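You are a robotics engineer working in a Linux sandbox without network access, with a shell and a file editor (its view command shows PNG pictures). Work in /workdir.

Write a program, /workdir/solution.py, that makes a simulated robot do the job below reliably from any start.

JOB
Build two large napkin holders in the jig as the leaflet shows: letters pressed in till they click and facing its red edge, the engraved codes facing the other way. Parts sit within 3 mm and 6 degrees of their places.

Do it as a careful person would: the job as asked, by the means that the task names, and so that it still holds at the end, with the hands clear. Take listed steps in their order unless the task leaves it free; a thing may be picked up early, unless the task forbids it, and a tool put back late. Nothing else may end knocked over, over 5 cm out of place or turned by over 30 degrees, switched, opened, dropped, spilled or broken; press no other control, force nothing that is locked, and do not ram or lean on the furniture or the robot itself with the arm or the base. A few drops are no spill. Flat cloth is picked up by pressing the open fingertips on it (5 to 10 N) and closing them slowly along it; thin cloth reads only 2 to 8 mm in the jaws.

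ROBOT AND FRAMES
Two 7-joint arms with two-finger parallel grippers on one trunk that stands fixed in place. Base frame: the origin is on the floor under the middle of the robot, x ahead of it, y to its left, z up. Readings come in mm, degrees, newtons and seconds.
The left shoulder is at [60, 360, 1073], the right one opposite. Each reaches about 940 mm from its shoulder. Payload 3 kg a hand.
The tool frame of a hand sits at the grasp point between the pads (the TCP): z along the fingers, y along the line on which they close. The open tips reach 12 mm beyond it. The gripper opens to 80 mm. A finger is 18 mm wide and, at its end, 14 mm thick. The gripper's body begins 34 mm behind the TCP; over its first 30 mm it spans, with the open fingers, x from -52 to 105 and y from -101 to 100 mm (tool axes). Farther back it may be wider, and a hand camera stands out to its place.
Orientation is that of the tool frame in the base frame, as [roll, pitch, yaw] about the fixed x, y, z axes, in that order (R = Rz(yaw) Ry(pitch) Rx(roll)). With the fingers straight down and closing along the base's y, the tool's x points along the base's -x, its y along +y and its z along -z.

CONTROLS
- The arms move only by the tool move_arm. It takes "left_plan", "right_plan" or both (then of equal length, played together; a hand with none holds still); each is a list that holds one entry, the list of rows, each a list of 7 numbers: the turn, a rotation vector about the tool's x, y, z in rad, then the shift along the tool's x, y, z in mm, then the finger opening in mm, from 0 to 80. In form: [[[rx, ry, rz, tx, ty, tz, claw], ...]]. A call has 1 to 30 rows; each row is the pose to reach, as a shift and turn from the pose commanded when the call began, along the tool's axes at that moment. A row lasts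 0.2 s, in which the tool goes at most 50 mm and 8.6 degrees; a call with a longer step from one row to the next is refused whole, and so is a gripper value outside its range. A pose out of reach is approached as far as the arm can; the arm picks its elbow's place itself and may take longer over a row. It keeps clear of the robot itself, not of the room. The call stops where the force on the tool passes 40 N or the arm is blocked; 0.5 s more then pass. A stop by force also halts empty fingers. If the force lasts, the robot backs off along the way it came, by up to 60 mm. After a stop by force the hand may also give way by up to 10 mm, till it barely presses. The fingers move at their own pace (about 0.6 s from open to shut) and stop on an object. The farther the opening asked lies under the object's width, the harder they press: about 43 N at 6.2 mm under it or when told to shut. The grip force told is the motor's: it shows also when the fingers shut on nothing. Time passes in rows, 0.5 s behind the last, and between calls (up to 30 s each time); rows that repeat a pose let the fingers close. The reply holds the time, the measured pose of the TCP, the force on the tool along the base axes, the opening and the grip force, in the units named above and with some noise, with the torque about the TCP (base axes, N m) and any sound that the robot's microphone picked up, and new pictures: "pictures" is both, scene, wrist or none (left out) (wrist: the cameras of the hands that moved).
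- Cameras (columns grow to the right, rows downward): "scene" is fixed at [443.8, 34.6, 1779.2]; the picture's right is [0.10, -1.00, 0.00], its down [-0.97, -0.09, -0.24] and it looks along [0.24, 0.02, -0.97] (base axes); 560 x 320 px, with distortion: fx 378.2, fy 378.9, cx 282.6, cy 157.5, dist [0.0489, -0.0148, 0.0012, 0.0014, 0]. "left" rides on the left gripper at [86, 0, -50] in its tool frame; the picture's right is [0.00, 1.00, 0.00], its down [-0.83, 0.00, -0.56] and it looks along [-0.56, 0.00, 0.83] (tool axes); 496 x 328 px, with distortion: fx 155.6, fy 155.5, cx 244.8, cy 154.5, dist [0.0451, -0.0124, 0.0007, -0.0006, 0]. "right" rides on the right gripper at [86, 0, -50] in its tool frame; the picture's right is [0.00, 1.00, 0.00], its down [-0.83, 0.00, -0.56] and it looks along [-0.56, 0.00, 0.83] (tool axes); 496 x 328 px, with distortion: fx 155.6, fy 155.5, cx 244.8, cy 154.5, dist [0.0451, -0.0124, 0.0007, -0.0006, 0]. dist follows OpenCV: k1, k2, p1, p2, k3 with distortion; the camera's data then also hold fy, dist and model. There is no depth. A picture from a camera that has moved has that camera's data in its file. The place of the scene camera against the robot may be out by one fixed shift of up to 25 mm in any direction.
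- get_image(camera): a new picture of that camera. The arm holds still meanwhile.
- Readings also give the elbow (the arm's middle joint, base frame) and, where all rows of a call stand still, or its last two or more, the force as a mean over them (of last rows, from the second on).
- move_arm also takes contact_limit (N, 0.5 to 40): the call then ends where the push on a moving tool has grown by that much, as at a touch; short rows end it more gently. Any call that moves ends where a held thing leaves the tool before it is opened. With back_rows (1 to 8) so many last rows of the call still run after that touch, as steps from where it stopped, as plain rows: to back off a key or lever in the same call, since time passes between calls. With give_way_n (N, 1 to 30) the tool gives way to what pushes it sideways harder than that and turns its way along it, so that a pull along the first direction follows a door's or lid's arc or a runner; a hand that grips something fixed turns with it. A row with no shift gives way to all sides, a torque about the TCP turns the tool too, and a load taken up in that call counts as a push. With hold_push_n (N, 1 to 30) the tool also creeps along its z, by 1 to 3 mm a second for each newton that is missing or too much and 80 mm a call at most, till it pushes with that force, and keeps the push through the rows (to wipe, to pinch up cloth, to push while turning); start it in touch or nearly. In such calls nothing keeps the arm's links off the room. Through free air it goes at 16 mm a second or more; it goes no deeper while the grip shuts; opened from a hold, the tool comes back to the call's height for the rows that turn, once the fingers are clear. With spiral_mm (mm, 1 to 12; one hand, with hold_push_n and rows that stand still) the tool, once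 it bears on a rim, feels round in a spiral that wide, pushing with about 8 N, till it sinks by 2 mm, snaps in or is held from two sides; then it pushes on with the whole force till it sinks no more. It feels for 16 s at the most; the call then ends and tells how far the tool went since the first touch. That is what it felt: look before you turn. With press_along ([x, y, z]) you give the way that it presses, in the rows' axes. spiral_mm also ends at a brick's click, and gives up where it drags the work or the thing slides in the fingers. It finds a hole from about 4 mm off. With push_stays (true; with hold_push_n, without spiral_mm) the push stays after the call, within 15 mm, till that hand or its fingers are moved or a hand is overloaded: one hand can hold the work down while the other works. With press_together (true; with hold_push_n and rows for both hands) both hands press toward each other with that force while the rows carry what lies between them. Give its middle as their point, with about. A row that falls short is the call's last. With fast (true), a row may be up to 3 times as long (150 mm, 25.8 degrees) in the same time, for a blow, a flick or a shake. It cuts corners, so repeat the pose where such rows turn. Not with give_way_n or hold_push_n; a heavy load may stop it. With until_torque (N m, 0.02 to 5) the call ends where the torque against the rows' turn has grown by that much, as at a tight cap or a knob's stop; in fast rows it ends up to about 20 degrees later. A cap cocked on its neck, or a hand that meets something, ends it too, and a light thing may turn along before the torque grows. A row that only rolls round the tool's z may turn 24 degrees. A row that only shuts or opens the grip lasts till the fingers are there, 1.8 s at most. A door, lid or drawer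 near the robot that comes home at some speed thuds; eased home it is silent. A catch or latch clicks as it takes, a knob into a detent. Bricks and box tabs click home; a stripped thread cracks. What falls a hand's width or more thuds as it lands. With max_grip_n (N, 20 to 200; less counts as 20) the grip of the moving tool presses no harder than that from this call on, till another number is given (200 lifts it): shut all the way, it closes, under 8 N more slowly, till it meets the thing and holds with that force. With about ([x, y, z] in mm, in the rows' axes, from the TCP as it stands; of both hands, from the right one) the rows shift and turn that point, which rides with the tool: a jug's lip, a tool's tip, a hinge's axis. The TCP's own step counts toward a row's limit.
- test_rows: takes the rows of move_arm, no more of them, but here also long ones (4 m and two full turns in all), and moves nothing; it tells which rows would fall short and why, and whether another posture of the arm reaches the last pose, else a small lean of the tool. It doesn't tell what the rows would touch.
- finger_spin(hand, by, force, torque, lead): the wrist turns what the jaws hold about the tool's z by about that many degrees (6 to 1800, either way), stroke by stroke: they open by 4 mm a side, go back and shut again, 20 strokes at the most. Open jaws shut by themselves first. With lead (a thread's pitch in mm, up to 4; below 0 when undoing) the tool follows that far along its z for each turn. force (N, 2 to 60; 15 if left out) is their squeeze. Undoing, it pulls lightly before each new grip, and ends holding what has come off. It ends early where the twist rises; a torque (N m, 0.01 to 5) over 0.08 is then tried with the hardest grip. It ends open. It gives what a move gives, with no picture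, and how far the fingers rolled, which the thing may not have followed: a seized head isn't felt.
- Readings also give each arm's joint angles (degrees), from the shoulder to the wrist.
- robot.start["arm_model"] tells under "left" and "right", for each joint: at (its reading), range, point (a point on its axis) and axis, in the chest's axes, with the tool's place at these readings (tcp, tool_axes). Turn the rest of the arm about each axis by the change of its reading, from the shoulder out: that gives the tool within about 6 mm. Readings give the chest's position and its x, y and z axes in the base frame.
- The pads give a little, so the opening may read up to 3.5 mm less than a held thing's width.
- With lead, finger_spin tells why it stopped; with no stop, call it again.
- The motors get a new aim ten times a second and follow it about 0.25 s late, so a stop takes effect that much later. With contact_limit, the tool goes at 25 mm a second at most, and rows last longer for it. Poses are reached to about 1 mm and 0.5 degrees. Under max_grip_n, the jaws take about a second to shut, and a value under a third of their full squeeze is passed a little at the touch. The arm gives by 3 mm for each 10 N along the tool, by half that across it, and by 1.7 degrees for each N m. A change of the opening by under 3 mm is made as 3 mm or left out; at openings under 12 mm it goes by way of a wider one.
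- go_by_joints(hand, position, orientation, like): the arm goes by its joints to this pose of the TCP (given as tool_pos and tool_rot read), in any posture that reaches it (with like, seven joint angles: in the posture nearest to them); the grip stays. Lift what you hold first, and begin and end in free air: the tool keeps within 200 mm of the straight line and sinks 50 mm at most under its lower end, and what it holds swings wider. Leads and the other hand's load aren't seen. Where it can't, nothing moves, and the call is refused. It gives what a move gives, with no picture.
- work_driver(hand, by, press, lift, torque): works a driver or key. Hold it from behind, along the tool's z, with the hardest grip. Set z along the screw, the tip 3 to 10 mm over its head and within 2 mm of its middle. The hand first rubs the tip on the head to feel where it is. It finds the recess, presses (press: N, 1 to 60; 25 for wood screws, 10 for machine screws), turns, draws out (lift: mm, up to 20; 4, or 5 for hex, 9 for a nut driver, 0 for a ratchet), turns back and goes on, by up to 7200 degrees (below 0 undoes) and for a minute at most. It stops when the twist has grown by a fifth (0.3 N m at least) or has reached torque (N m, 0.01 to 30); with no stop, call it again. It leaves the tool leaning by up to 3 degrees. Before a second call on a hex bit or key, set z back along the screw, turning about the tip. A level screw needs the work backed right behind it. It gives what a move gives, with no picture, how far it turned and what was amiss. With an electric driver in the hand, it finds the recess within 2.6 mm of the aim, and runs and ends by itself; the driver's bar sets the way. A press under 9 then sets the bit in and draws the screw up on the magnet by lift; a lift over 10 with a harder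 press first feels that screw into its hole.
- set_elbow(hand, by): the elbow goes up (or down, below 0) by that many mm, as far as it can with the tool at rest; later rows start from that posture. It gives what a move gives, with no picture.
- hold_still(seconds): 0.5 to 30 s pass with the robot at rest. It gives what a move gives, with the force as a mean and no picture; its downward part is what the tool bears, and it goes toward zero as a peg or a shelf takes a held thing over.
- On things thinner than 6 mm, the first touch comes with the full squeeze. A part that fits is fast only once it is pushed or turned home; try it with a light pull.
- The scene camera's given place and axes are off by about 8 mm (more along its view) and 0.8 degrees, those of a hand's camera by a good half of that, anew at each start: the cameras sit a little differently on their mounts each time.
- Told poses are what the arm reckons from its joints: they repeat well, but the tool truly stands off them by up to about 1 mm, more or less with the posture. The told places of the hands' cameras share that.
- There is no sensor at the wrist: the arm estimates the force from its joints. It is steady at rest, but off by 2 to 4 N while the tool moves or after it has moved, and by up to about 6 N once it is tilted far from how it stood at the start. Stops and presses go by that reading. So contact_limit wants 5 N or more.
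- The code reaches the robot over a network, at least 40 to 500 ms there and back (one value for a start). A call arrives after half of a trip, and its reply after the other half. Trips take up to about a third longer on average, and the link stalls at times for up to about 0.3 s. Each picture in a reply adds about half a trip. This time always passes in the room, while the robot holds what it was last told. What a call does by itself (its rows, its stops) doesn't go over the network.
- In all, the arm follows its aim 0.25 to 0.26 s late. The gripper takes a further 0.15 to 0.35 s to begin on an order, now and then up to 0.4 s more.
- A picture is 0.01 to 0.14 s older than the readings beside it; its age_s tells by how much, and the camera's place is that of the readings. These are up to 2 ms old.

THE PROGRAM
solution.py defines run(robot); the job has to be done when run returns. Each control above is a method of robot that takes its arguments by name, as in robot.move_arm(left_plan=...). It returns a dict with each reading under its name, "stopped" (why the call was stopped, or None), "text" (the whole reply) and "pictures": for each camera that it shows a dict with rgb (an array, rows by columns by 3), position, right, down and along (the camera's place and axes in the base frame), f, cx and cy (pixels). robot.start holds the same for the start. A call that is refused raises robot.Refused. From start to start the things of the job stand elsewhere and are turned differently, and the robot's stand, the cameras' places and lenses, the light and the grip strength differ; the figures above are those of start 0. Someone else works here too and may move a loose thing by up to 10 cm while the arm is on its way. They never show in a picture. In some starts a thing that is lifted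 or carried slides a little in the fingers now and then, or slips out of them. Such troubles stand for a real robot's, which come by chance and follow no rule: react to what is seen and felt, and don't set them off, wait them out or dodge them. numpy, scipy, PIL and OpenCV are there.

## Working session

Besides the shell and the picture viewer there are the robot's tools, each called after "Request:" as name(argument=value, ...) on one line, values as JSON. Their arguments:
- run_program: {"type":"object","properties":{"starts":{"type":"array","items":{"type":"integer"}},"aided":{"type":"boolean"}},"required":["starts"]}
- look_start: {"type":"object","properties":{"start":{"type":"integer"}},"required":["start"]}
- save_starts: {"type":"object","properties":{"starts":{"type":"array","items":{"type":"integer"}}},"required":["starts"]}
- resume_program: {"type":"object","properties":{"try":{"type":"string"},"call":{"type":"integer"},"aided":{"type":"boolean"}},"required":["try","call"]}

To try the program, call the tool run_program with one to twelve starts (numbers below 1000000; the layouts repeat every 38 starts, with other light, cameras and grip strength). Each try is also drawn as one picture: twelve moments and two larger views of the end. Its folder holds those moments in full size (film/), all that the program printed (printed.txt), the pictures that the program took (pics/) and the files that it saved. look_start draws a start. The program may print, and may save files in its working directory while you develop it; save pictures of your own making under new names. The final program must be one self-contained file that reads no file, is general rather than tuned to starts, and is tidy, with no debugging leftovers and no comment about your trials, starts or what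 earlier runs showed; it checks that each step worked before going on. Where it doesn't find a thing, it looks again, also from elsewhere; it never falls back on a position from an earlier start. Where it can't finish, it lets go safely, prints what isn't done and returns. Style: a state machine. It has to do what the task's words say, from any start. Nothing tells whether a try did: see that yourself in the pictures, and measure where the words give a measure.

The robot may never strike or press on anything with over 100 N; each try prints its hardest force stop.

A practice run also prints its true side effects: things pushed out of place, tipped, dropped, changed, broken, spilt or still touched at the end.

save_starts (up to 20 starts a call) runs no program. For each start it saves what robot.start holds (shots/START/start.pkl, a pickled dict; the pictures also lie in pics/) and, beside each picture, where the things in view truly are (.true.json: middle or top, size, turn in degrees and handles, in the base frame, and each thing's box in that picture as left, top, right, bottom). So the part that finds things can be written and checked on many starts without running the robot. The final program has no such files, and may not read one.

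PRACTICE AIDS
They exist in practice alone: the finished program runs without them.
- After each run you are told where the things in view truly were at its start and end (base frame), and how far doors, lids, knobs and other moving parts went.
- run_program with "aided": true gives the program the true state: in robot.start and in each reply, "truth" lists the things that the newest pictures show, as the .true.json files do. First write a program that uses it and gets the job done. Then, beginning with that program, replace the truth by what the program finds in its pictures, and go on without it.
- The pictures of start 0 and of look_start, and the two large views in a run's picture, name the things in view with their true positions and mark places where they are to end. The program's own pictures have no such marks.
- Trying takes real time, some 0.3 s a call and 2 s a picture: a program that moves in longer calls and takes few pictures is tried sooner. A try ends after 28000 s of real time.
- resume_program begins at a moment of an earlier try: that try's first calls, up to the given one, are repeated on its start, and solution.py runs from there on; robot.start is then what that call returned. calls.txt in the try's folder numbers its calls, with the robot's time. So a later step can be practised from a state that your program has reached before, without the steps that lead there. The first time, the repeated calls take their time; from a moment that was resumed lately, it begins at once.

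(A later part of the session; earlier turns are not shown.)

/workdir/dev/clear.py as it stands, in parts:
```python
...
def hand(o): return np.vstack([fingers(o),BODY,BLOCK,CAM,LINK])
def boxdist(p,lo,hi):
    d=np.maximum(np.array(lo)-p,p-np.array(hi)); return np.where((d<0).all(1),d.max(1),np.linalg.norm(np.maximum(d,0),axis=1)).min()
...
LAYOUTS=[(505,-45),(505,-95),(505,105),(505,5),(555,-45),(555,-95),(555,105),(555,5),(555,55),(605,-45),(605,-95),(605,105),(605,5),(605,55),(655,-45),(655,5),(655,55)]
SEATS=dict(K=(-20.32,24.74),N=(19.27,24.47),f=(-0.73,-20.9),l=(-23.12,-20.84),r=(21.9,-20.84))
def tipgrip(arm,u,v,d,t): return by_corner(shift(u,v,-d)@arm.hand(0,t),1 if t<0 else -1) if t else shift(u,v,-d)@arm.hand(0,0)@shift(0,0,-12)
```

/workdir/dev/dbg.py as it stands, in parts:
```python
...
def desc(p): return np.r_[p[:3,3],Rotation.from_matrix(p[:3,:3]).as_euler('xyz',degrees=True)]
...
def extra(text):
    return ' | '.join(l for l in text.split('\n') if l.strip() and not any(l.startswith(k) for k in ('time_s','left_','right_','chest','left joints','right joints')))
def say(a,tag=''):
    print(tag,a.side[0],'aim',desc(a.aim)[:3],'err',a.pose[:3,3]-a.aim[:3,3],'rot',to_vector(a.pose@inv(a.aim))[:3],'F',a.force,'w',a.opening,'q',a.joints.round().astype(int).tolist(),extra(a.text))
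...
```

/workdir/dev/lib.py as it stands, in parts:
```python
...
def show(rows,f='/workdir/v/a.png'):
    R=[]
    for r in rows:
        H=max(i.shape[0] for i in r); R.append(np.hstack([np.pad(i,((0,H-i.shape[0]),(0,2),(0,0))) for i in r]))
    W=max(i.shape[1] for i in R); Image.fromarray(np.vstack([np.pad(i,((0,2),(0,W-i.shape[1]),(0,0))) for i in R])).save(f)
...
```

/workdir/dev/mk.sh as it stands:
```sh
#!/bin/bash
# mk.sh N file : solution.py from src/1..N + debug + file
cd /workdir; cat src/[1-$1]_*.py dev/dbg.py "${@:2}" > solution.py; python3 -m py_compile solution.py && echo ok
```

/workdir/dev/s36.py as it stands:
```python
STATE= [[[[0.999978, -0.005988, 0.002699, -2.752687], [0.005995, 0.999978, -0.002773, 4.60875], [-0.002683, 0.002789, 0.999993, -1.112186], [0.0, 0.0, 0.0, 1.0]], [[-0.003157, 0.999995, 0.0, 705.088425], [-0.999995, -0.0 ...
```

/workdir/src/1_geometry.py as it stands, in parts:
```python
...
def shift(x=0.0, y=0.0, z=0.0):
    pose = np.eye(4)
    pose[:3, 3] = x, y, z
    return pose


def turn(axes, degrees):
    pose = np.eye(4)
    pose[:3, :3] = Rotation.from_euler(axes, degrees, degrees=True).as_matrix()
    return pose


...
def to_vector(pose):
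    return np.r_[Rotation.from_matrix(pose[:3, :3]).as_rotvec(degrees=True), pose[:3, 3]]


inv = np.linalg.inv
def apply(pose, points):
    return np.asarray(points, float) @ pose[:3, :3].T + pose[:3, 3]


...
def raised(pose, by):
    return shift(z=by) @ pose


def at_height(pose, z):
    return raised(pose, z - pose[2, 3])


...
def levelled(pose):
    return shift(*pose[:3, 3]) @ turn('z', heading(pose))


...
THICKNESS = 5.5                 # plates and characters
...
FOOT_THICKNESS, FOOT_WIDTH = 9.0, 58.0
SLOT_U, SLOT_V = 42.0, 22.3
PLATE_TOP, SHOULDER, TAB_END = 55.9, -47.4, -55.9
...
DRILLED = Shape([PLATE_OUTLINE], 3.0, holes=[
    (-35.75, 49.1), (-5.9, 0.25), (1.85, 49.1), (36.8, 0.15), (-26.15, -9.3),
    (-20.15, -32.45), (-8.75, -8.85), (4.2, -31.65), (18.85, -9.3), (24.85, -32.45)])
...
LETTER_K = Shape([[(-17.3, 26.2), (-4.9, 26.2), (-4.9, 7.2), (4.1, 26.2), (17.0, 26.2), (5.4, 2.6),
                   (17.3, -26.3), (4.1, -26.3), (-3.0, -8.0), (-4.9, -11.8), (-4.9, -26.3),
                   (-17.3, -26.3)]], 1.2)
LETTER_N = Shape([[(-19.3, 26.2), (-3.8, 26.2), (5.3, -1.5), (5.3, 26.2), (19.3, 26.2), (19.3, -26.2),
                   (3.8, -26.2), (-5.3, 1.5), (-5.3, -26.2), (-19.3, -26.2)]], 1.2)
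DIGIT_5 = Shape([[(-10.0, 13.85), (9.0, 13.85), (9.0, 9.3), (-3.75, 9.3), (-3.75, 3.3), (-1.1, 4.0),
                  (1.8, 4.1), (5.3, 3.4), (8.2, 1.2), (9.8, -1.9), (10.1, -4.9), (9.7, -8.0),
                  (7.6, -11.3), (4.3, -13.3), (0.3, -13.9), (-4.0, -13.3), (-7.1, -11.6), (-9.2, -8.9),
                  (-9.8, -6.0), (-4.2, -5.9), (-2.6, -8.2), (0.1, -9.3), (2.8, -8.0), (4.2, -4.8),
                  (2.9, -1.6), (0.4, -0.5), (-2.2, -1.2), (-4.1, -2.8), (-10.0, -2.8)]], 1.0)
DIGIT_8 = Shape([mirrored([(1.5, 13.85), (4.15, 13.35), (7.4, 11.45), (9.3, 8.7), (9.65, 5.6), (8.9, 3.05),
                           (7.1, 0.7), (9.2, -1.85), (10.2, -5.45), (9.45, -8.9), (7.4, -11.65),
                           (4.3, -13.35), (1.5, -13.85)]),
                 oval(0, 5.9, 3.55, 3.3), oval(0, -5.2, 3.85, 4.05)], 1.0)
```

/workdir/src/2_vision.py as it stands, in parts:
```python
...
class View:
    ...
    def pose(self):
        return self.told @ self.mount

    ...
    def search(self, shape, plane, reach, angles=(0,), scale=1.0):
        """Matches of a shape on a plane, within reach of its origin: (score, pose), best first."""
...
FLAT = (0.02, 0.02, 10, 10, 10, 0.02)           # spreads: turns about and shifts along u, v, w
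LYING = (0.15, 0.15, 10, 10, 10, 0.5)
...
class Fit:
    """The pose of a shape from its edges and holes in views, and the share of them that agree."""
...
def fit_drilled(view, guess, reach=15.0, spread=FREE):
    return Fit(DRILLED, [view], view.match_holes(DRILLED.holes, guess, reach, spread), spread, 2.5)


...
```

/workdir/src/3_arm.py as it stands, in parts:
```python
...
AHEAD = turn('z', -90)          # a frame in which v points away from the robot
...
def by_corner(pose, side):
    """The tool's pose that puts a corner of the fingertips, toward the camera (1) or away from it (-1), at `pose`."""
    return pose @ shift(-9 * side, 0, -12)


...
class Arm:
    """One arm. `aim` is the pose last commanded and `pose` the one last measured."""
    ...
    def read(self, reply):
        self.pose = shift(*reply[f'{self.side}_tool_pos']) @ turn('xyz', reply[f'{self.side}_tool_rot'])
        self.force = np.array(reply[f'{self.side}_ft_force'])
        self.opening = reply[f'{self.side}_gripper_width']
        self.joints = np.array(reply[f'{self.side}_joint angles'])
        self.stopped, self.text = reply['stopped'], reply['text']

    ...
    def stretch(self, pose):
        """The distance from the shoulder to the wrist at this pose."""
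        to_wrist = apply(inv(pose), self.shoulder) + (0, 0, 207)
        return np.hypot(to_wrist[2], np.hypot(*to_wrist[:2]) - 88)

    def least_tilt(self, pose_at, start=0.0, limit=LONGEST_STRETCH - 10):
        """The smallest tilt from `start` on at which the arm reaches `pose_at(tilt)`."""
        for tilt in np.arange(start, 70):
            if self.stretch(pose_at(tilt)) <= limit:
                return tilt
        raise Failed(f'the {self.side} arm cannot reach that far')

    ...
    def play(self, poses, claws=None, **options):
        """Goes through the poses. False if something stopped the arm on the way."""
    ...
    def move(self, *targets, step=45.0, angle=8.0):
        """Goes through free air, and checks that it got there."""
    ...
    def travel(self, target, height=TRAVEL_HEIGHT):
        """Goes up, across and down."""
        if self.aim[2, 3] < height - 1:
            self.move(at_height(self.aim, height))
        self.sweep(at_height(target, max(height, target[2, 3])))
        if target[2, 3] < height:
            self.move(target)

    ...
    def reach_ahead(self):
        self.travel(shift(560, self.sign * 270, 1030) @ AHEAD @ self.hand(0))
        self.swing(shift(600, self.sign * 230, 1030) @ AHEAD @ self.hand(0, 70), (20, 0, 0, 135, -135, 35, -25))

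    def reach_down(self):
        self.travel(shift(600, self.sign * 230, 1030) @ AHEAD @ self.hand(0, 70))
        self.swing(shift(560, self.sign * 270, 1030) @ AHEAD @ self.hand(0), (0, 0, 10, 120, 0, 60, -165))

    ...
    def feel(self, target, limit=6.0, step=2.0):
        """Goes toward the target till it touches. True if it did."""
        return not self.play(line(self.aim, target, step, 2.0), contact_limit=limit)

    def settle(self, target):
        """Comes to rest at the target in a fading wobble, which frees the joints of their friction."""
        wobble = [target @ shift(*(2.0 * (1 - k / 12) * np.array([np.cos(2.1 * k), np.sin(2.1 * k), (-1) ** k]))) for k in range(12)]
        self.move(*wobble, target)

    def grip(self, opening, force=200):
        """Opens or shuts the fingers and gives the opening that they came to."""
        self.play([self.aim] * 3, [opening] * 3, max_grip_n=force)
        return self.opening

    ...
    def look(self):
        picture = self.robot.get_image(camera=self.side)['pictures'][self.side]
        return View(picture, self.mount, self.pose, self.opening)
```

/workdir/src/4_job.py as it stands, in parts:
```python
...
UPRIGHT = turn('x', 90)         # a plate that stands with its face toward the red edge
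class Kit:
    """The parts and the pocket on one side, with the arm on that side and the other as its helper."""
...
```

Request:
resume_program(try="018_start36", call=241, aided=true)

```text
start 36: the program ran to its end; ended at 526 s after 100 calls; force stops 0; side effects: nh plate1 is still touched; picture: runs/027_start36/film.png
truly, at the start (base frame, mm): large slotted foot middle [505.0, 270.0, 758.0], turned -90.0 degrees; large engraved plate middle [595.0, 270.0, 804.0], turned -90.0 degrees; large drilled plate middle [728.0, 270.0, 797.0], turned -90.0 degrees; large slotted foot middle [505.0, -360.0, 758.0], turned -90.0 degrees; large engraved plate middle [595.0, -360.0, 804.0], turned -90.0 degrees; large drilled plate middle [728.0, -360.0, 797.0], turned -90.0 degrees; large letter k middle [576.0, 96.0, 755.0], turned -90.0 degrees; large letter n middle [576.0, 24.0, 755.0], turned -90.0 degrees; large digit eight middle [508.0, 60.0, 755.0], turned -90.0 degrees; large digit five middle [508.0, 112.0, 755.0], turned -90.0 degrees; large digit eight middle [508.0, 8.0, 755.0], turned -90.0 degrees; large letter k middle [576.0, -186.0, 755.0], turned -90.0 degrees; large letter n middle [576.0, -114.0, 755.0], turned -90.0 degrees; large digit eight middle [508.0, -98.0, 755.0], turned -90.0 degrees; large digit five middle [508.0, -202.0, 755.0], turned -90.0 degrees; large digit eight middle [508.0, -150.0, 755.0], turned -90.0 degrees
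truly, at the end (base frame, mm): large slotted foot middle [705.0, 50.0, 754.0], turned -90.0 degrees; large engraved plate middle [595.0, 270.0, 804.0], turned -90.0 degrees; large drilled plate middle [682.0, -140.0, 805.0], turned -90.0 degrees; large slotted foot middle [704.0, -141.0, 753.0], turned -90.0 degrees; large engraved plate middle [595.0, -360.0, 804.0], turned -90.0 degrees; large drilled plate middle [683.0, 51.0, 806.0], turned -91.0 degrees; large digit eight middle [606.0, 65.0, 751.0], turned 148.0 degrees; large digit eight middle [508.0, 8.0, 755.0], turned -90.0 degrees; large letter k middle [576.0, -186.0, 755.0], turned -90.0 degrees; large letter n middle [576.0, -114.0, 755.0], turned -90.0 degrees; large digit eight middle [508.0, -98.0, 755.0], turned -90.0 degrees; large digit five middle [508.0, -202.0, 755.0], turned -90.0 degrees; large digit eight middle [508.0, -150.0, 755.0], turned -90.0 degrees; napkin holder leaflet middle [949.0, -12.0, 873.0], turned -97.0 degrees
err [ 1.26  0.45 -0.41] rot [-0.    0.1  -0.04] F [-1.8  0.8  2. ] w 34.0 q [47, 43, -20, 103, 30, 67, -171] 
shut l aim [513.04  61.05 770.51] err [ 0.56 -0.45 -0.61] rot [-0.    0.1   0.36] F [-0.3  0.7  1.6] w 17.8 q [47, 43, -20, 104, 31, 67, -170] 
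grip [-0.8   0.35  0.07  0.1   0.   -0.36] depth 5.600830548403952
ahead l aim [ 600.  230. 1030.] err [-0.2  0.  -0.3] rot [-0.21 -0.    0.04] F [0.1 1.2 2.3] w 17.8 q [23, -4, -8, 140, -150, 29, -22] 
front l aim [610.23  72.19 789.47] err [-0.23  0.31  0.13] rot [ 0.06 -0.   -0.03] F [0.1 1.1 1.5] w 17.8 q [26, 36, 6, 120, -136, 43, -22] 
plate [ 0.57 -0.   -0.28  0.5  -0.17  0.19] 10 0.5447154471544715
around r aim [679.2  -25.38 860.95] err [-0.5   0.38  0.35] rot [0.05 0.1  0.08] F [-2.5 -0.3  2.6] w 24.2 q [13, 38, 16, 105, 70, 21, 75] 
clamped r aim [679.2  -25.38 860.95] err [-0.8  -0.02  0.35] rot [-0.14 -0.29  0.37] F [-2.6 -1.1  1.3] w 9.2 q [13, 37, 16, 105, 70, 21, 75] 
plate [-1.91  0.49 -0.74 -1.2  -0.65 -0.05] 9 0.6050955414012739
   11 [ 0.32 -0.04 11.06] [ 0.63 -0.03 10.93] [-0.2  0.9 -0.3] 17.8 | [678.2 -25.3 861.5  -0.7  -1.7   0.3] 
   9 [0.47 0.29 9.07] [0.85 0.07 8.87] [-2.5  1.   0. ] 17.8 | [678.3 -25.4 861.5  -0.7  -1.7   0.3] 
   8 [0.16 0.28 8.68] [0.65 0.2  8.52] [-4.   1.1 -0.3] 17.8 | [678.3 -25.4 861.5  -0.4  -1.6   0.3] 
   7 [0.21 0.12 6.67] [0.54 0.19 6.54] [-2.7  2.6 -0.3] 17.8 | [678.6 -25.7 861.4  -0.9  -1.1   2.3] 
   6 [0.21 0.12 6.57] [0.49 0.16 6.46] [-4.   3.3  0.5] 17.8 | [678.7 -25.7 861.4  -0.7  -1.1   2.1] 
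   5 [0.22 0.   6.37] [ 0.36 -0.15  6.15] [-6.7  3.8  1.2] 17.8 | [678.9 -25.8 861.5  -0.2  -0.9   1.8] 
   4 [ 0.34 -0.01  6.28] [ 0.38 -0.18  6.39] [-7.   2.8  0.5] 17.8 | [679.1 -26.  861.6   0.1  -3.1   3. ] 
   3 [ 0.42 -0.11  6.18] [ 0.31 -0.34  6.15] [-10.1   4.5   2.3] 17.8 | [679.  -26.1 861.6   2.6  -4.3   1.8] 
   2 [ 0.54 -0.11  6.17] [ 0.65 -0.18  6.18] [-11.2   3.6   2.5] 17.8 | [679.1 -26.2 861.7   2.9  -4.1   1.9] 
release at 6.34417813818183 [-10.7   4.4   3.5]
[('eight', [678.0, 74.0, 785.0], -90.0, 90)]
regrip 17.8 [('eight', [678.0, 74.0, 785.0], -86.0, 91)]
release at 6.319802422771673 [-3.5  3.1  0.8]
[('eight', [677.0, 74.0, 785.0], -90.0, 90)]
regrip 17.8 [('eight', [678.0, 74.0, 785.0], -89.0, 92)]
release at 6.463318519013438 [0.9 1.6 0. ]
[('eight', [677.0, 74.0, 784.0], -90.0, 89)]
regrip 17.8 [('eight', [677.0, 74.0, 784.0], -90.0, 89)]
release at 7.6942098363907405 [-0.6  1.3  1. ]
[('eight', [606.0, 65.0, 751.0], 148.0, 180)]
```

View /workdir/runs/027_start36/film.png

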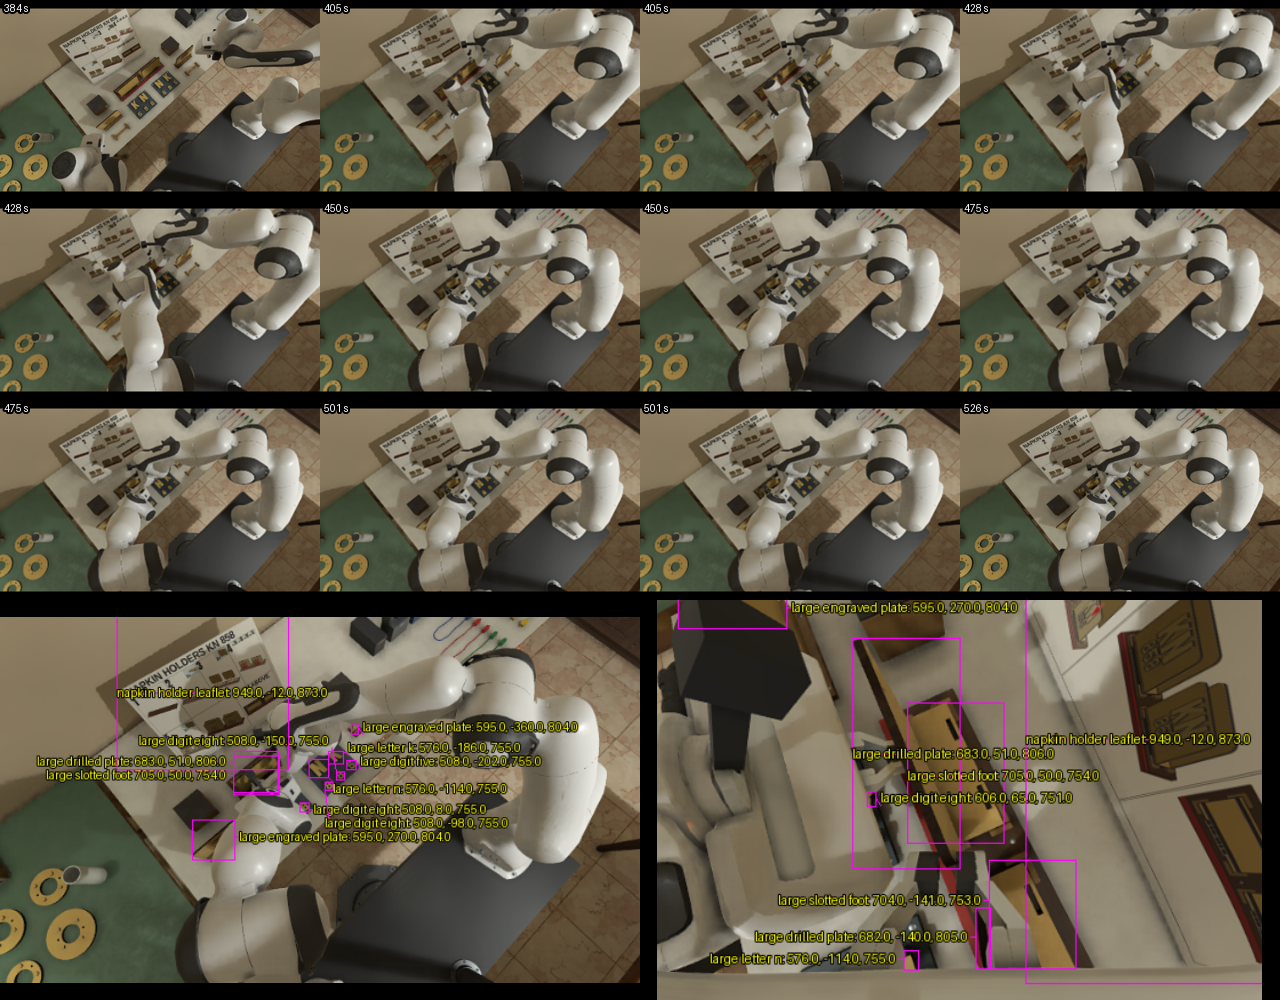

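```bash
cd /workdir; ls runs/00[3-6]*/ runs/003*/pics runs/004*/pics | head -70; ls v
```

```text
runs/003_start4/:
pics

runs/003_start4/pics:
000_left.json
000_left.png
000_right.json
000_right.png
000_scene.json
000_scene.png

runs/004_start33/:
calls.txt
film
film.png
pics
printed.txt
solution.py

runs/004_start33/pics:
000_left.json
000_left.png
000_right.json
000_right.png
000_scene.json
000_scene.png
003_left.json
003_left.png
006_left.json
006_left.png
008_left.json
008_left.png
010_left.json
010_left.png
013_left.json
013_left.png
015_left.json
015_left.png
017_left.json
017_left.png

runs/005_start36/:
calls.txt
film
film.png
pics
printed.txt
solution.py

runs/006_start36/:
calls.txt
film
film.png
log.pkl
pics
printed.txt
solution.py
a.png
b.png
m0.png
m1.png
m2.png
m3.png
```

```bash
cd /workdir; python3 - <<'EOF'
exec(open('dev/lib.py').read())
ims=[np.array(Image.open(f'runs/004_start33/pics/{n:03d}_left.png').convert('RGB').resize((744,492),Image.BICUBIC)) for n in (6,8,10,13)]
show([ims[:2],ims[2:]])
EOF
```

```text
(no output)
```

View /workdir/v/a.png

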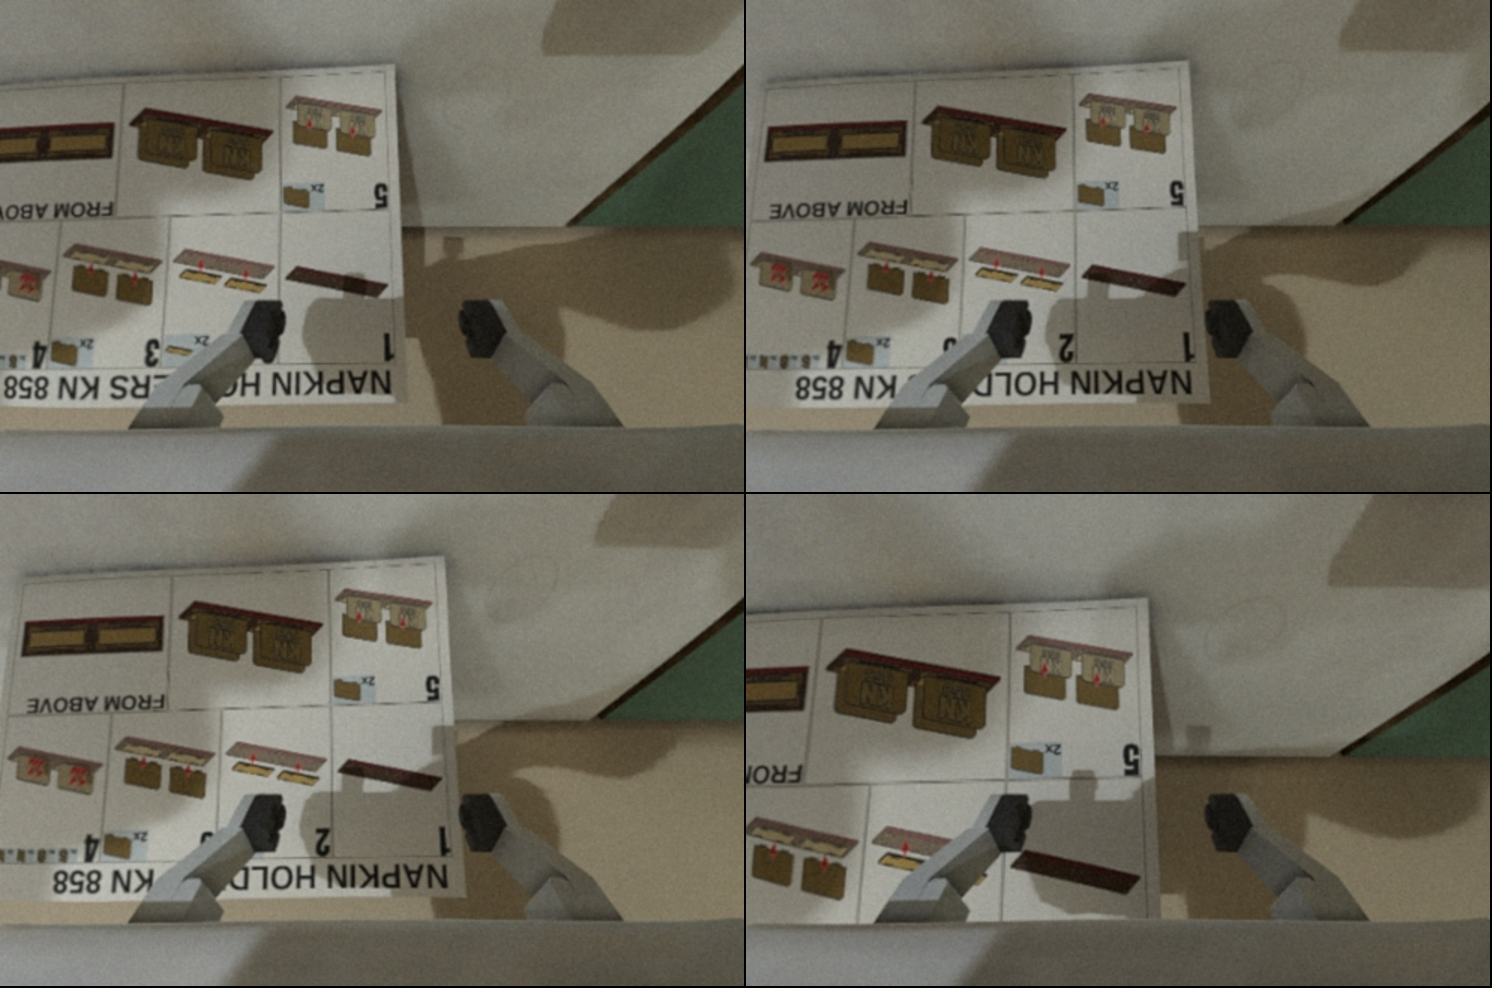

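```bash
cd /workdir; cat > /tmp/a.py <<'EOF'
exec(open('/workdir/dev/clear.py').read())
TRAY=dict(K=(141,-129.5),N=(69,-129.5),f=(157,-197.5),l=(105,-197.5),r=(53,-197.5))
GR=dict(l=(0,7,5.3),r=(0,7,5.3),f=(0,-1,1.2),K=(-4,-5,4),N=(0,-9,1.2))
for F,cy in LAYOUTS:
  for a in (L,R):
    jig=shift(F+200.5,cy,748)@AHEAD; out=-a.sign; row=[]
    for c in 'lrfKN':
        place=jig@shift(out*TRAY[c][0],TRAY[c][1],12.3)
        row.append(a.least_tilt(lambda t: place@tipgrip(a,*GR[c],t),-45,712))
    plate=jig@shift(out*95,-23.5,56.4)@UPRIGHT
    h=R if a is L else L
    def fork(az,el): return plate@shift(-out*67,46.5,-2.75)@inv(UPRIGHT)@turn('z',-out*az)@turn('x',90-el)@turn('xz',(180,90))@shift(0,0,-12)
    if F>=605: print(F,cy,a.side,row,[[el,max([az for az in range(40,91) if h.stretch(fork(az,el))<=712],default=0)] for el in (35,40,47,55,65)])
EOF
python3 /tmp/a.py
```

```text
605 -45 left [np.int64(-45), np.int64(-41), np.int64(-45), np.int64(-36), np.int64(-30)] [[35, 90], [40, 90], [47, 90], [55, 90], [65, 90]]
605 -45 right [np.int64(-45), np.int64(-45), np.int64(-45), np.int64(-42), np.int64(-38)] [[35, 90], [40, 90], [47, 90], [55, 90], [65, 87]]
605 -95 left [np.int64(-41), np.int64(-34), np.int64(-45), np.int64(-32), np.int64(-24)] [[35, 90], [40, 90], [47, 90], [55, 90], [65, 90]]
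605 -95 right [np.int64(-45), np.int64(-45), np.int64(-45), np.int64(-44), np.int64(-42)] [[35, 90], [40, 89], [47, 86], [55, 81], [65, 63]]
605 105 left [np.int64(-45), np.int64(-45), np.int64(-45), np.int64(-45), np.int64(-42)] [[35, 88], [40, 87], [47, 84], [55, 77], [65, 55]]
605 105 right [np.int64(-40), np.int64(-33), np.int64(-45), np.int64(-30), np.int64(-22)] [[35, 90], [40, 90], [47, 90], [55, 90], [65, 90]]
605 5 left [np.int64(-45), np.int64(-45), np.int64(-45), np.int64(-40), np.int64(-35)] [[35, 90], [40, 90], [47, 90], [55, 90], [65, 90]]
605 5 right [np.int64(-45), np.int64(-45), np.int64(-45), np.int64(-39), np.int64(-34)] [[35, 90], [40, 90], [47, 90], [55, 90], [65, 90]]
605 55 left [np.int64(-45), np.int64(-45), np.int64(-45), np.int64(-43), np.int64(-39)] [[35, 90], [40, 90], [47, 90], [55, 90], [65, 84]]
605 55 right [np.int64(-45), np.int64(-39), np.int64(-45), np.int64(-35), np.int64(-29)] [[35, 90], [40, 90], [47, 90], [55, 90], [65, 90]]
655 -45 left [np.int64(-34), np.int64(-28), np.int64(-41), np.int64(-24), np.int64(-18)] [[35, 89], [40, 89], [47, 88], [55, 85], [65, 78]]
655 -45 right [np.int64(-41), np.int64(-37), np.int64(-45), np.int64(-30), np.int64(-26)] [[35, 78], [40, 76], [47, 72], [55, 63], [65, 0]]
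655 5 left [np.int64(-38), np.int64(-34), np.int64(-44), np.int64(-28), np.int64(-23)] [[35, 84], [40, 83], [47, 81], [55, 75], [65, 60]]
655 5 right [np.int64(-38), np.int64(-33), np.int64(-44), np.int64(-27), np.int64(-22)] [[35, 85], [40, 84], [47, 82], [55, 78], [65, 64]]
655 55 left [np.int64(-42), np.int64(-38), np.int64(-45), np.int64(-31), np.int64(-27)] [[35, 76], [40, 74], [47, 69], [55, 58], [65, 0]]
655 55 right [np.int64(-33), np.int64(-27), np.int64(-40), np.int64(-23), np.int64(-17)] [[35, 90], [40, 90], [47, 89], [55, 87], [65, 80]]
```

```bash
cd /workdir; cat > /tmp/a.py <<'EOF'
exec(open('/workdir/dev/clear.py').read())
TRAY=dict(K=(141,-129.5),N=(69,-129.5),f=(157,-197.5),l=(105,-197.5),r=(53,-197.5))
GR=dict(l=(0,7,5.3),r=(0,7,5.3),f=(0,-1,1.2),K=(-4,-5,4),N=(0,-9,1.2))
OP=dict(l=26,r=26,f=26,K=34,N=46)
F,cy=655,5
for a,h in ((L,R),(R,L)):
    jig=shift(F+200.5,cy,748)@AHEAD; out=-a.sign
    plate=jig@shift(out*95,-23.5,56.4)@UPRIGHT; other=jig@shift(-out*95,-23.5,56.4)@UPRIGHT
    def fork(az,el,u=67,v=46.5,roll=0): return plate@shift(-out*u,v,-2.75)@inv(UPRIGHT)@turn('z',-out*az)@turn('x',90-el)@turn('z',roll*h.sign)@turn('xz',(180,90))@shift(0,0,-12)
    forks=[(69,47),(76,35),(85,47),(85,55),(88,60)]
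    H=[apply(fork(*f),hand(16)) for f in forks]
    print(a.side,'holder vs other plate',[round(boxdist(apply(inv(other),p),(-75,-56,-5.5),(75,56,5.5)),1) for p in H])
    H=[cKDTree(p) for p in H]
    for c,ts in (('l',(-35,-27,-20)),('r',(-35,-27,-20)),('f',(-40,-33,-27,-20)),('K',(-15,0,5,10)),('N',(-15,0,5,10))):
        for t in ts:
            P=np.vstack([apply(plate@shift(*SEATS[c],w)@tipgrip(a,*GR[c],t),hand(OP[c])) for w in (4,20,40)]); J=apply(inv(jig),P)
            lets=min(boxdist(J,(s*u-19,-156,0),(s*u+19,-103,12.3)) for s in (-1,1) for u in (141,69))
            print(c,t,'letters %.1f rails %.1f table %.1f'%(lets,boxdist(J,(-180,-220,-8),(180,-95,6.5)),boxdist(J,(-500,-275,-50),(500,0,-8))),'holder',[round(T.query(P)[0].min(),1) for T in H])
EOF
python3 /tmp/a.py | sed 's/np.float64//g'
```

```text
left holder vs other plate [(1.6), (-5.4), (-4.0), (6.5), (13.0)]
l -35 letters 12.4 rails 18.2 table 32.7 holder [(0.3), (2.6), (13.6), (13.4), (16.4)]
l -27 letters 1.3 rails 7.1 table 21.6 holder [(6.9), (9.7), (23.1), (24.0), (27.4)]
l -20 letters -6.0 rails -2.1 table 12.4 holder [(19.1), (15.8), (31.8), (33.8), (35.3)]
r -35 letters 12.4 rails 18.2 table 32.7 holder [(0.7), (0.4), (0.4), (1.8), (5.3)]
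r -27 letters 1.3 rails 7.1 table 21.6 holder [(7.8), (0.6), (7.9), (13.9), (17.5)]
r -20 letters -6.0 rails -2.1 table 12.4 holder [(13.4), (10.9), (19.7), (25.9), (29.5)]
f -40 letters 11.5 rails 17.3 table 28.7 holder [(0.5), (0.6), (0.6), (2.4), (6.1)]
f -33 letters 1.5 rails 7.3 table 21.8 holder [(6.4), (0.6), (7.0), (11.4), (15.5)]
f -27 letters -5.6 rails -0.9 table 13.6 holder [(15.9), (6.9), (15.3), (21.0), (24.9)]
f -20 letters -6.1 rails -7.2 table 4.3 holder [(28.2), (18.9), (27.8), (33.7), (37.8)]
K -15 letters 19.4 rails 25.2 table 39.7 holder [(0.8), (3.5), (16.3), (16.2), (19.5)]
K 0 letters 11.8 rails 17.6 table 32.1 holder [(16.3), (15.1), (26.3), (26.3), (26.7)]
K 5 letters 12.9 rails 18.6 table 28.4 holder [(17.2), (15.4), (28.2), (28.2), (28.5)]
K 10 letters 5.3 rails 1.6 table 5.8 holder [(26.4), (21.3), (30.2), (30.3), (30.7)]
N -15 letters 15.1 rails 20.9 table 35.4 holder [(1.5), (0.3), (2.5), (7.9), (12.1)]
N 0 letters 7.6 rails 13.4 table 27.9 holder [(15.3), (11.2), (21.7), (22.8), (23.9)]
N 5 letters 8.6 rails 14.4 table 24.3 holder [(11.4), (11.8), (15.7), (15.8), (16.4)]
N 10 letters 1.1 rails -1.7 table 2.3 holder [(11.6), (12.2), (16.0), (16.2), (16.7)]
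right holder vs other plate [(2.0), (-5.5), (-4.0), (6.5), (13.0)]
l -35 letters 12.4 rails 18.2 table 32.7 holder [(0.4), (0.2), (0.7), (2.3), (5.1)]
l -27 letters 1.3 rails 7.1 table 21.6 holder [(8.1), (1.4), (7.7), (14.1), (17.4)]
l -20 letters -6.0 rails -2.1 table 12.4 holder [(12.6), (10.9), (19.6), (26.1), (29.5)]
r -35 letters 12.4 rails 18.2 table 32.7 holder [(0.5), (1.9), (12.8), (12.7), (15.8)]
r -27 letters 1.3 rails 7.1 table 21.6 holder [(6.8), (8.8), (22.3), (23.4), (26.8)]
r -20 letters -6.0 rails -2.1 table 12.4 holder [(19.3), (14.9), (30.9), (33.1), (35.5)]
f -40 letters 11.5 rails 17.3 table 28.7 holder [(0.7), (0.4), (1.0), (1.7), (5.4)]
f -33 letters 1.5 rails 7.3 table 21.8 holder [(6.5), (0.9), (6.1), (11.3), (15.2)]
f -27 letters -5.6 rails -0.9 table 13.6 holder [(16.2), (7.1), (15.0), (21.0), (24.7)]
f -20 letters -6.1 rails -7.2 table 4.3 holder [(28.5), (18.9), (27.6), (33.7), (37.7)]
K -15 letters 19.4 rails 25.2 table 39.7 holder [(1.1), (0.6), (1.1), (3.0), (7.2)]
K 0 letters 11.8 rails 17.6 table 32.1 holder [(12.4), (6.8), (17.3), (19.3), (20.1)]
K 5 letters 12.9 rails 18.6 table 28.4 holder [(9.0), (7.5), (13.2), (12.9), (13.1)]
K 10 letters 5.3 rails 1.6 table 5.8 holder [(9.1), (10.3), (13.3), (13.0), (13.3)]
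N -15 letters 15.1 rails 20.9 table 35.4 holder [(1.1), (2.1), (16.4), (17.3), (21.2)]
N 0 letters 7.6 rails 13.4 table 27.9 holder [(20.9), (14.3), (29.8), (30.0), (30.4)]
N 5 letters 8.6 rails 14.4 table 24.3 holder [(21.7), (14.8), (31.4), (31.3), (31.7)]
N 10 letters 1.1 rails -1.7 table 2.3 holder [(30.5), (22.3), (33.7), (33.8), (34.2)]
```

```bash
cd /workdir; cat > /tmp/a.py <<'EOF'
exec(open('/workdir/dev/clear.py').read())
GR=dict(l=(0,7,5.3,-27),r=(0,7,5.3,-27),f=(0,2,1.2,-27),K=(-4,-5,4,3),N=(0,-9,1.2,1))
OP=dict(l=26,r=26,f=26,K=34,N=46)
out_=[]
pts=np.array([(u,v) for u in np.arange(45,75.1,1) for v in np.arange(25,56,1) if u<63 or v<43.9 or np.hypot(u-63,v-43.9)<=12.1])
for F,cy,a,h in ((655,55,L,R),(655,-45,R,L),(605,105,L,R)):
    jig=shift(F+200.5,cy,748)@AHEAD; out=-a.sign
    plate=jig@shift(out*95,-23.5,56.4)@UPRIGHT; other=jig@shift(-out*95,-23.5,56.4)@UPRIGHT
    P=np.vstack([apply(plate@shift(*SEATS[c],w)@tipgrip(a,*GR[c]),hand(OP[c])) for w in (3,20,40) for c in GR]); T=cKDTree(P)
    rear=apply(plate,np.c_[-out*pts[:,0],pts[:,1],-5.5+0*pts[:,0]]); front=apply(plate,np.c_[-out*pts[:,0],pts[:,1],0*pts[:,0]])
    res=[]
    for el in (45,48,51,54,57,60):
      for az in (55,60,65,70,75,80,85):
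        for roll in (-15,-10,-5,0,5,10,15):
          for u,v in ((67,46.5),(64,49.5)):
            O=plate@shift(-out*u,v,-5.5)@inv(UPRIGHT)@turn('z',-out*az)@turn('x',90-el)@turn('z',roll*h.sign)@turn('xz',(180,90))@shift(0,0,-12)
            s=np.sign(O[0,1]); q=apply(inv(O),rear); m=(abs(q[:,0])<9)&(q[:,2]<12); y1=(s*q[m,1]).max()
            q=apply(inv(O),front); m=(abs(q[:,0])<9)&(q[:,2]<12); y0=(s*q[m,1]).min()
            o=y1-y0+4; O=O@shift(0,s*(y1-o/2),0)
            if h.stretch(O)>712: continue
            Hp=apply(O,hand(o)); q=apply(inv(other),Hp)
            c1=min(boxdist(q,(-75,-56,-5.5),(75,48,0)),boxdist(q,(-68,-56,-5.5),(68,56,0))); c2=T.query(Hp)[0].min()
            res.append((round(min(c1,c2),1),el,az,roll,u,v,round(o,1),round(y1,1),round(c1,1),round(c2,1),round(h.stretch(O)),round(np.degrees(np.arccos(abs(O[0,1]))))))
    res.sort(reverse=True); print(F,cy,a.side)
    for r in res[:7]: print('  ',*r)
EOF
python3 /tmp/a.py
```

```text
655 55 left
   8.9 45 70 5 64 49.5 16.4 4.2 9.9 8.9 711 24
   8.6 48 65 0 67 46.5 16.2 3.4 12.2 8.6 708 25
   8.5 45 70 5 67 46.5 16.2 3.5 8.5 10.1 710 24
   7.2 45 65 0 64 49.5 16.6 4.2 12.4 7.2 705 25
   6.8 45 70 0 64 49.5 15.0 3.4 6.8 8.3 711 20
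   6.6 45 70 10 67 46.5 18.1 4.3 6.8 6.6 710 28
   6.5 48 65 -5 64 49.5 15.6 3.5 10.5 6.5 709 22
655 -45 right
   8.1 48 70 0 64 49.5 15.3 3.4 8.1 8.5 710 20
   7.6 54 65 -5 67 46.5 14.9 2.8 12.1 7.6 712 21
   7.3 51 65 -5 64 49.5 15.6 3.5 11.6 7.3 708 21
   7.3 48 70 0 67 46.5 14.6 2.7 7.3 7.7 709 20
   6.8 45 70 0 64 49.5 15.0 3.4 6.8 8.2 707 20
   6.7 48 65 -5 64 49.5 15.6 3.5 10.5 6.7 704 22
   5.9 48 65 0 67 46.5 16.2 3.4 12.2 5.9 703 25
605 105 left
   12.9 57 70 -5 64 49.5 14.2 2.6 13.3 12.9 707 16
   12.7 57 75 -5 64 49.5 12.4 1.7 12.7 14.1 712 11
   12.3 60 70 -5 67 46.5 13.6 2.1 14.0 12.3 711 16
   11.6 60 65 -10 64 49.5 14.0 2.6 18.2 11.6 708 17
   10.3 60 70 -10 67 46.5 12.1 1.5 14.3 10.3 711 12
   10.1 57 75 -10 64 49.5 11.0 1.1 13.0 10.1 712 9
   10.1 54 70 0 67 46.5 15.0 2.7 10.1 11.3 701 20
```

```bash
cd /workdir; cat > dev/c1.py <<'EOF'
def setup(robot):
    arms=L,R=Arm(robot,'left'),Arm(robot,'right')
    kits=[Kit(a,b,np.array(s[1])) for (a,b),s in zip(((L,R),(R,L)),STATE)]
    kits[0].other,kits[1].other=kits[1],kits[0]
    for k,s in zip(kits,STATE):
        k.arm.mount,k.jig,k.pocket,k.foot=[np.array(m) for m in s[:4]]
        k.arm.claw=80.0 if k.arm.opening>78 else k.arm.opening
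        k.plate=levelled(k.foot)@shift(0,-SLOT_V-THICKNESS/2,-SHOULDER)@UPRIGHT
        k.done=[]
    return kits
SEATS=dict(K=(-20.32,24.74),N=(19.27,24.47),f=(-0.73,-20.9),l=(-23.12,-20.84),r=(21.9,-20.84))
SHAPES=dict(K=LETTER_K,N=LETTER_N,f=DIGIT_5,l=DIGIT_8,r=DIGIT_8)
TRAY=dict(K=(141,-129.5),N=(69,-129.5),f=(157,-197.5),l=(105,-197.5),r=(53,-197.5))
HOLES=dict(K=(0,1),N=(2,3),l=(4,5),f=(6,7),r=(8,9))
GR=dict(l=(0,7,5.0,-27,30),r=(0,7,5.0,-27,30),f=(0,1,1.2,-27,30),K=(-3.95,-6.4,4.5,2,44),N=(0,-9,1.2,1,48))
def tipgrip(arm,u,v,d,t): return by_corner(shift(u,v,-d)@arm.hand(0,t),1 if t<0 else -1)
def fork(k):
    u=to_vector(inv(k.pocket)@k.plate)[3]
    return k.pocket@shift(u-k.out*67,1.5-SLOT_V+THICKNESS/2,FOOT_THICKNESS-SHOULDER+46.5)@turn('z',-k.out*67)@turn('x',42)@turn('xz',(180,90))@shift(0,k.arm.sign*(8-3.1),-12)
def prepare(k):
    h=k.helper
    k.standby=shift(0,k.out*120,90)@fork(k)
    h.travel(shift(*at_height(k.standby,980)[:3,3])@AHEAD@shift(0,-100)@h.hand(270),960); h.travel(k.standby,930)
    h.grip(16); say(h,'standby')
def hold(k):
    h=k.helper; pose=fork(k)
    mid=k.plate@inv(k.pocket@shift(0,1.5-SLOT_V-THICKNESS/2,FOOT_THICKNESS-SHOULDER)@UPRIGHT)
    dx=apply(k.plate,(0,46,0))[0]-apply(k.pocket,(0,1.5-SLOT_V-THICKNESS/2,0))[0]
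    near=shift(dx+2,0,0)@pose
    h.move(shift(0,k.out*25,45)@near,near@shift(0,0,-20)); h.move(near); h.settle(pose) if False else h.move(pose); say(h,'fork dx %.1f'%dx)
def unhold(k):
    h=k.helper; pose=shift(2,0,0)@h.aim
    h.move(pose,pose@shift(0,0,-20),shift(0,k.out*25,45)@pose,k.standby)
def exact(a,target,tol=0.3):
    a.settle(target)
    for _ in range(4):
        e=a.pose[:3,3]-target[:3,3]
        if np.linalg.norm(e)<tol: break
        a.play([shift(*-e*0.8)@a.aim]*3)
    return a.aim@inv(target)
def pick(k,c):
    a=k.arm; u,v,d,t,opening=GR[c]; g=tipgrip(a,u,v,d,t); force=200 if d>2 else 20
    place=k.place(*TRAY[c],12.3)
    a.grip(0)
    def lookfrom(p,dv,w):
        cam=(g@shift(86,0,-50))[:3,3]
        return p@shift(-cam[0],dv-cam[1],w-cam[2])@g
    P=[(32,62),(75,62)] if t<0 else [(10,125),(55,100)]
    a.travel(lookfrom(place,*P[0]),900)
    v0=a.look(); f0=Fit(SHAPES[c],[v0],v0.search(SHAPES[c],place,12,(-6,0,6),2.0)[0][1],FLAT)
    a.move(lookfrom(f0.pose,*P[1]))
    v1=a.look(); f1=Fit(SHAPES[c],[v1],f0.pose,FLAT); f=Fit(SHAPES[c],[v0,v1],f0.pose,LYING[:5]+(2,))
    print('char',c,desc(inv(place)@f0.pose)[[0,1,5]],desc(inv(place)@f1.pose)[[0,1,5]],desc(inv(place)@f.pose),round(f.share,2))
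    char=levelled(f.pose)
    tg=tipgrip(a,0,0 if t<0 else -9,0,t)
    a.move(char@shift(0,0,3)@tg); a.feel(char@shift(0,0,-5)@tg,5,0.5); dz=(inv(char)@a.pose@inv(tg))[2,3]
    a.move(char@shift(0,0,6)@tg); a.grip(opening)
    a.move(char@shift(0,0,8)@g); exact(a,raised(char,dz)@g)
    a.grip(0,force); held=inv(a.pose)@raised(char,dz); e=to_vector(g@held); print('touch %.2f'%dz,'grip',e,a.opening)
    held=inv(g)@shift(0,e[4],e[5])
    a.move(raised(a.aim,30))
    if t>0:
        f=Fit(SHAPES[c],[a.look()],a.pose@held,FLAT); print('in hand',to_vector(inv(a.pose@held)@f.pose),f.share,a.opening)
    else: a.look()
    return held
def plate_fit(k,view,reach=4.0):
    holes=DRILLED.holes[[i for c in HOLES if c not in k.done for i in HOLES[c]]]
    return Fit(DRILLED,[view],k.plate,(1.5,0.15,1,2,1,2),reach,holes=holes)
def sight(k,c,held):
    a=k.arm
    def at(w,du=0,dv=0): return k.plate@shift(*SEATS[c])@shift(du,dv,w)@inv(held)
    a.reach_ahead(); a.travel(at_height(at(80),900),900); a.move(at(80)); say(a,'front')
    v1=a.look(); f=fit_drilled(v1,k.plate) if not k.done else plate_fit(k,v1,6); print('plate',desc(inv(k.plate)@f.pose),f.holes,round(f.share,2)); k.plate=f.pose
    a.move(at(45))
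    hold(k)
    f=plate_fit(k,a.look()); print('plate',desc(inv(k.plate)@f.pose),f.holes,round(f.share,2)); k.plate=f.pose
    a.move(at(25))
    f=plate_fit(k,a.look()); print('plate',desc(inv(k.plate)@f.pose),f.holes,round(f.share,2))
    return at
def steps(k,c,held,at,ws,off,look=False,limit=30):
    a=k.arm; F0=a.force; h0=a.oth
    for w in ws:
        a.play([off@at(w)]*3)
        now=desc(inv(plate_fit(k,a.look()).pose@shift(*SEATS[c]))@a.pose@held)[:3] if look else ''
        print('  ',w,desc(inv(k.plate@shift(*SEATS[c]))@a.pose@held)[:3],now,(a.force-F0).round(1),a.opening,'|',(a.oth-h0)[[0,3]],extra(a.text)[:40])
        if a.stopped or 'snap' in a.text or (F0-a.force)[0]>limit: break
    return 'snap' in a.text
def truth(v,names=('digit','letter')): return [(t['name'][-5:],t['centre'],t['yaw'],t['tilt']) for t in v.truth if any(n in t['name'] for n in names) and t['centre'][2]>765]
def put(k,c):
    a=k.arm; deep=GR[c][2]>2
    held=pick(k,c)
    at=sight(k,c,held)
    off=exact(a,at(12))
    snapped=steps(k,c,held,at,[10,8.5,7,5.5,4,2.5,1],off,True,7)
    if deep and not snapped: snapped=steps(k,c,held,at,np.arange(0,-14,-2.0),off,False,26)
    a.play([off@at((inv(k.plate@shift(*SEATS[c]))@a.pose@held)[2,3]-0.5)]*2)
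    a.grip(a.opening+6)
    if not snapped:
        g=tipgrip(a,0,GR[c][1] if c in 'fN' else 3,0,GR[c][3]); pat=lambda w: k.plate@shift(*SEATS[c],w)@g
        a.move(pat(10)); a.grip(0); print(truth(a.look())[-3:])
        snapped=steps(k,c,inv(g),pat,np.arange(6,-16,-2.0),np.eye(4),False,28)
    a.move(at(45)); unhold(k); k.done.append(c); print(c,snapped,truth(a.look()))
    a.move(at(70)); a.reach_down()
EOF
cat > dev/e10.py <<'EOF'
def main(robot):
    k=setup(robot)[0]
    prepare(k)
    for c in 'KN': put(k,c)
EOF
dev/mk.sh 4 dev/s36.py dev/c1.py dev/e10.py; python3 - <<'EOF'
exec(open('/workdir/dev/clear.py').read())
for a in (L,R):
    O=AHEAD@turn('z',a.sign*67)@turn('x',42)@turn('xz',(180,90)); print(a.side,O[:3,1]*a.sign,O[:3,2])
EOF
```

```text
ok
left [ 0.92 -0.39 -0.  ] [ 0.26  0.62 -0.74]
right [0.92 0.39 0.  ] [ 0.26 -0.62 -0.74]
```

```bash
cd /workdir; sed -i 's/shift(0,k.arm.sign\*(8-3.1),-12)/shift(0,-k.arm.sign*(8-3.1),-12)/' dev/c1.py; dev/mk.sh 4 dev/s36.py dev/c1.py dev/e10.py
```

```text
ok
```

Request:
resume_program(try="018_start36", call=241, aided=true)

```text
start 36: the program crashed; ended at 387 s after 0 calls; force stops 0; side effects: none; picture: runs/028_start36/film.png
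truly, at the start (base frame, mm): large slotted foot middle [505.0, 270.0, 758.0], turned -90.0 degrees; large engraved plate middle [595.0, 270.0, 804.0], turned -90.0 degrees; large drilled plate middle [728.0, 270.0, 797.0], turned -90.0 degrees; large slotted foot middle [505.0, -360.0, 758.0], turned -90.0 degrees; large engraved plate middle [595.0, -360.0, 804.0], turned -90.0 degrees; large drilled plate middle [728.0, -360.0, 797.0], turned -90.0 degrees; large letter k middle [576.0, 96.0, 755.0], turned -90.0 degrees; large letter n middle [576.0, 24.0, 755.0], turned -90.0 degrees; large digit eight middle [508.0, 60.0, 755.0], turned -90.0 degrees; large digit five middle [508.0, 112.0, 755.0], turned -90.0 degrees; large digit eight middle [508.0, 8.0, 755.0], turned -90.0 degrees; large letter k middle [576.0, -186.0, 755.0], turned -90.0 degrees; large letter n middle [576.0, -114.0, 755.0], turned -90.0 degrees; large digit eight middle [508.0, -98.0, 755.0], turned -90.0 degrees; large digit five middle [508.0, -202.0, 755.0], turned -90.0 degrees; large digit eight middle [508.0, -150.0, 755.0], turned -90.0 degrees
truly, at the end (base frame, mm): large slotted foot middle [704.0, 49.0, 753.0], turned -90.0 degrees; large engraved plate middle [595.0, 270.0, 804.0], turned -90.0 degrees; large drilled plate middle [682.0, -140.0, 805.0], turned -90.0 degrees; large slotted foot middle [704.0, -141.0, 753.0], turned -90.0 degrees; large engraved plate middle [595.0, -360.0, 804.0], turned -90.0 degrees; large drilled plate middle [682.0, 49.0, 805.0], turned -90.0 degrees; large letter k middle [576.0, 96.0, 755.0], turned -90.0 degrees; large letter n middle [576.0, 24.0, 755.0], turned -90.0 degrees; large digit eight middle [508.0, 60.0, 755.0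], turned -90.0 degrees; large digit five middle [508.0, 112.0, 755.0], turned -90.0 degrees; large digit eight middle [508.0, 8.0, 755.0], turned -90.0 degrees; large letter k middle [576.0, -186.0, 755.0], turned -90.0 degrees; large letter n middle [576.0, -114.0, 755.0], turned -90.0 degrees; large digit eight middle [508.0, -98.0, 755.0], turned -90.0 degrees; large digit five middle [508.0, -202.0, 755.0], turned -90.0 degrees; large digit eight middle [508.0, -150.0, 755.0], turned -90.0 degrees
Traceback (most recent call last):
KeyError: 'run'
```

```bash
cd /workdir; cut -c1-190 runs/028*/printed.txt | head -50
```

```text
Traceback (most recent call last):
KeyError: 'run'
```

```bash
cd /workdir; printf 'def run(robot):\n    try: main(robot)\n    finally: save()\n' >> dev/dbg.py; dev/mk.sh 4 dev/s36.py dev/c1.py dev/e10.py
```

```text
ok
```

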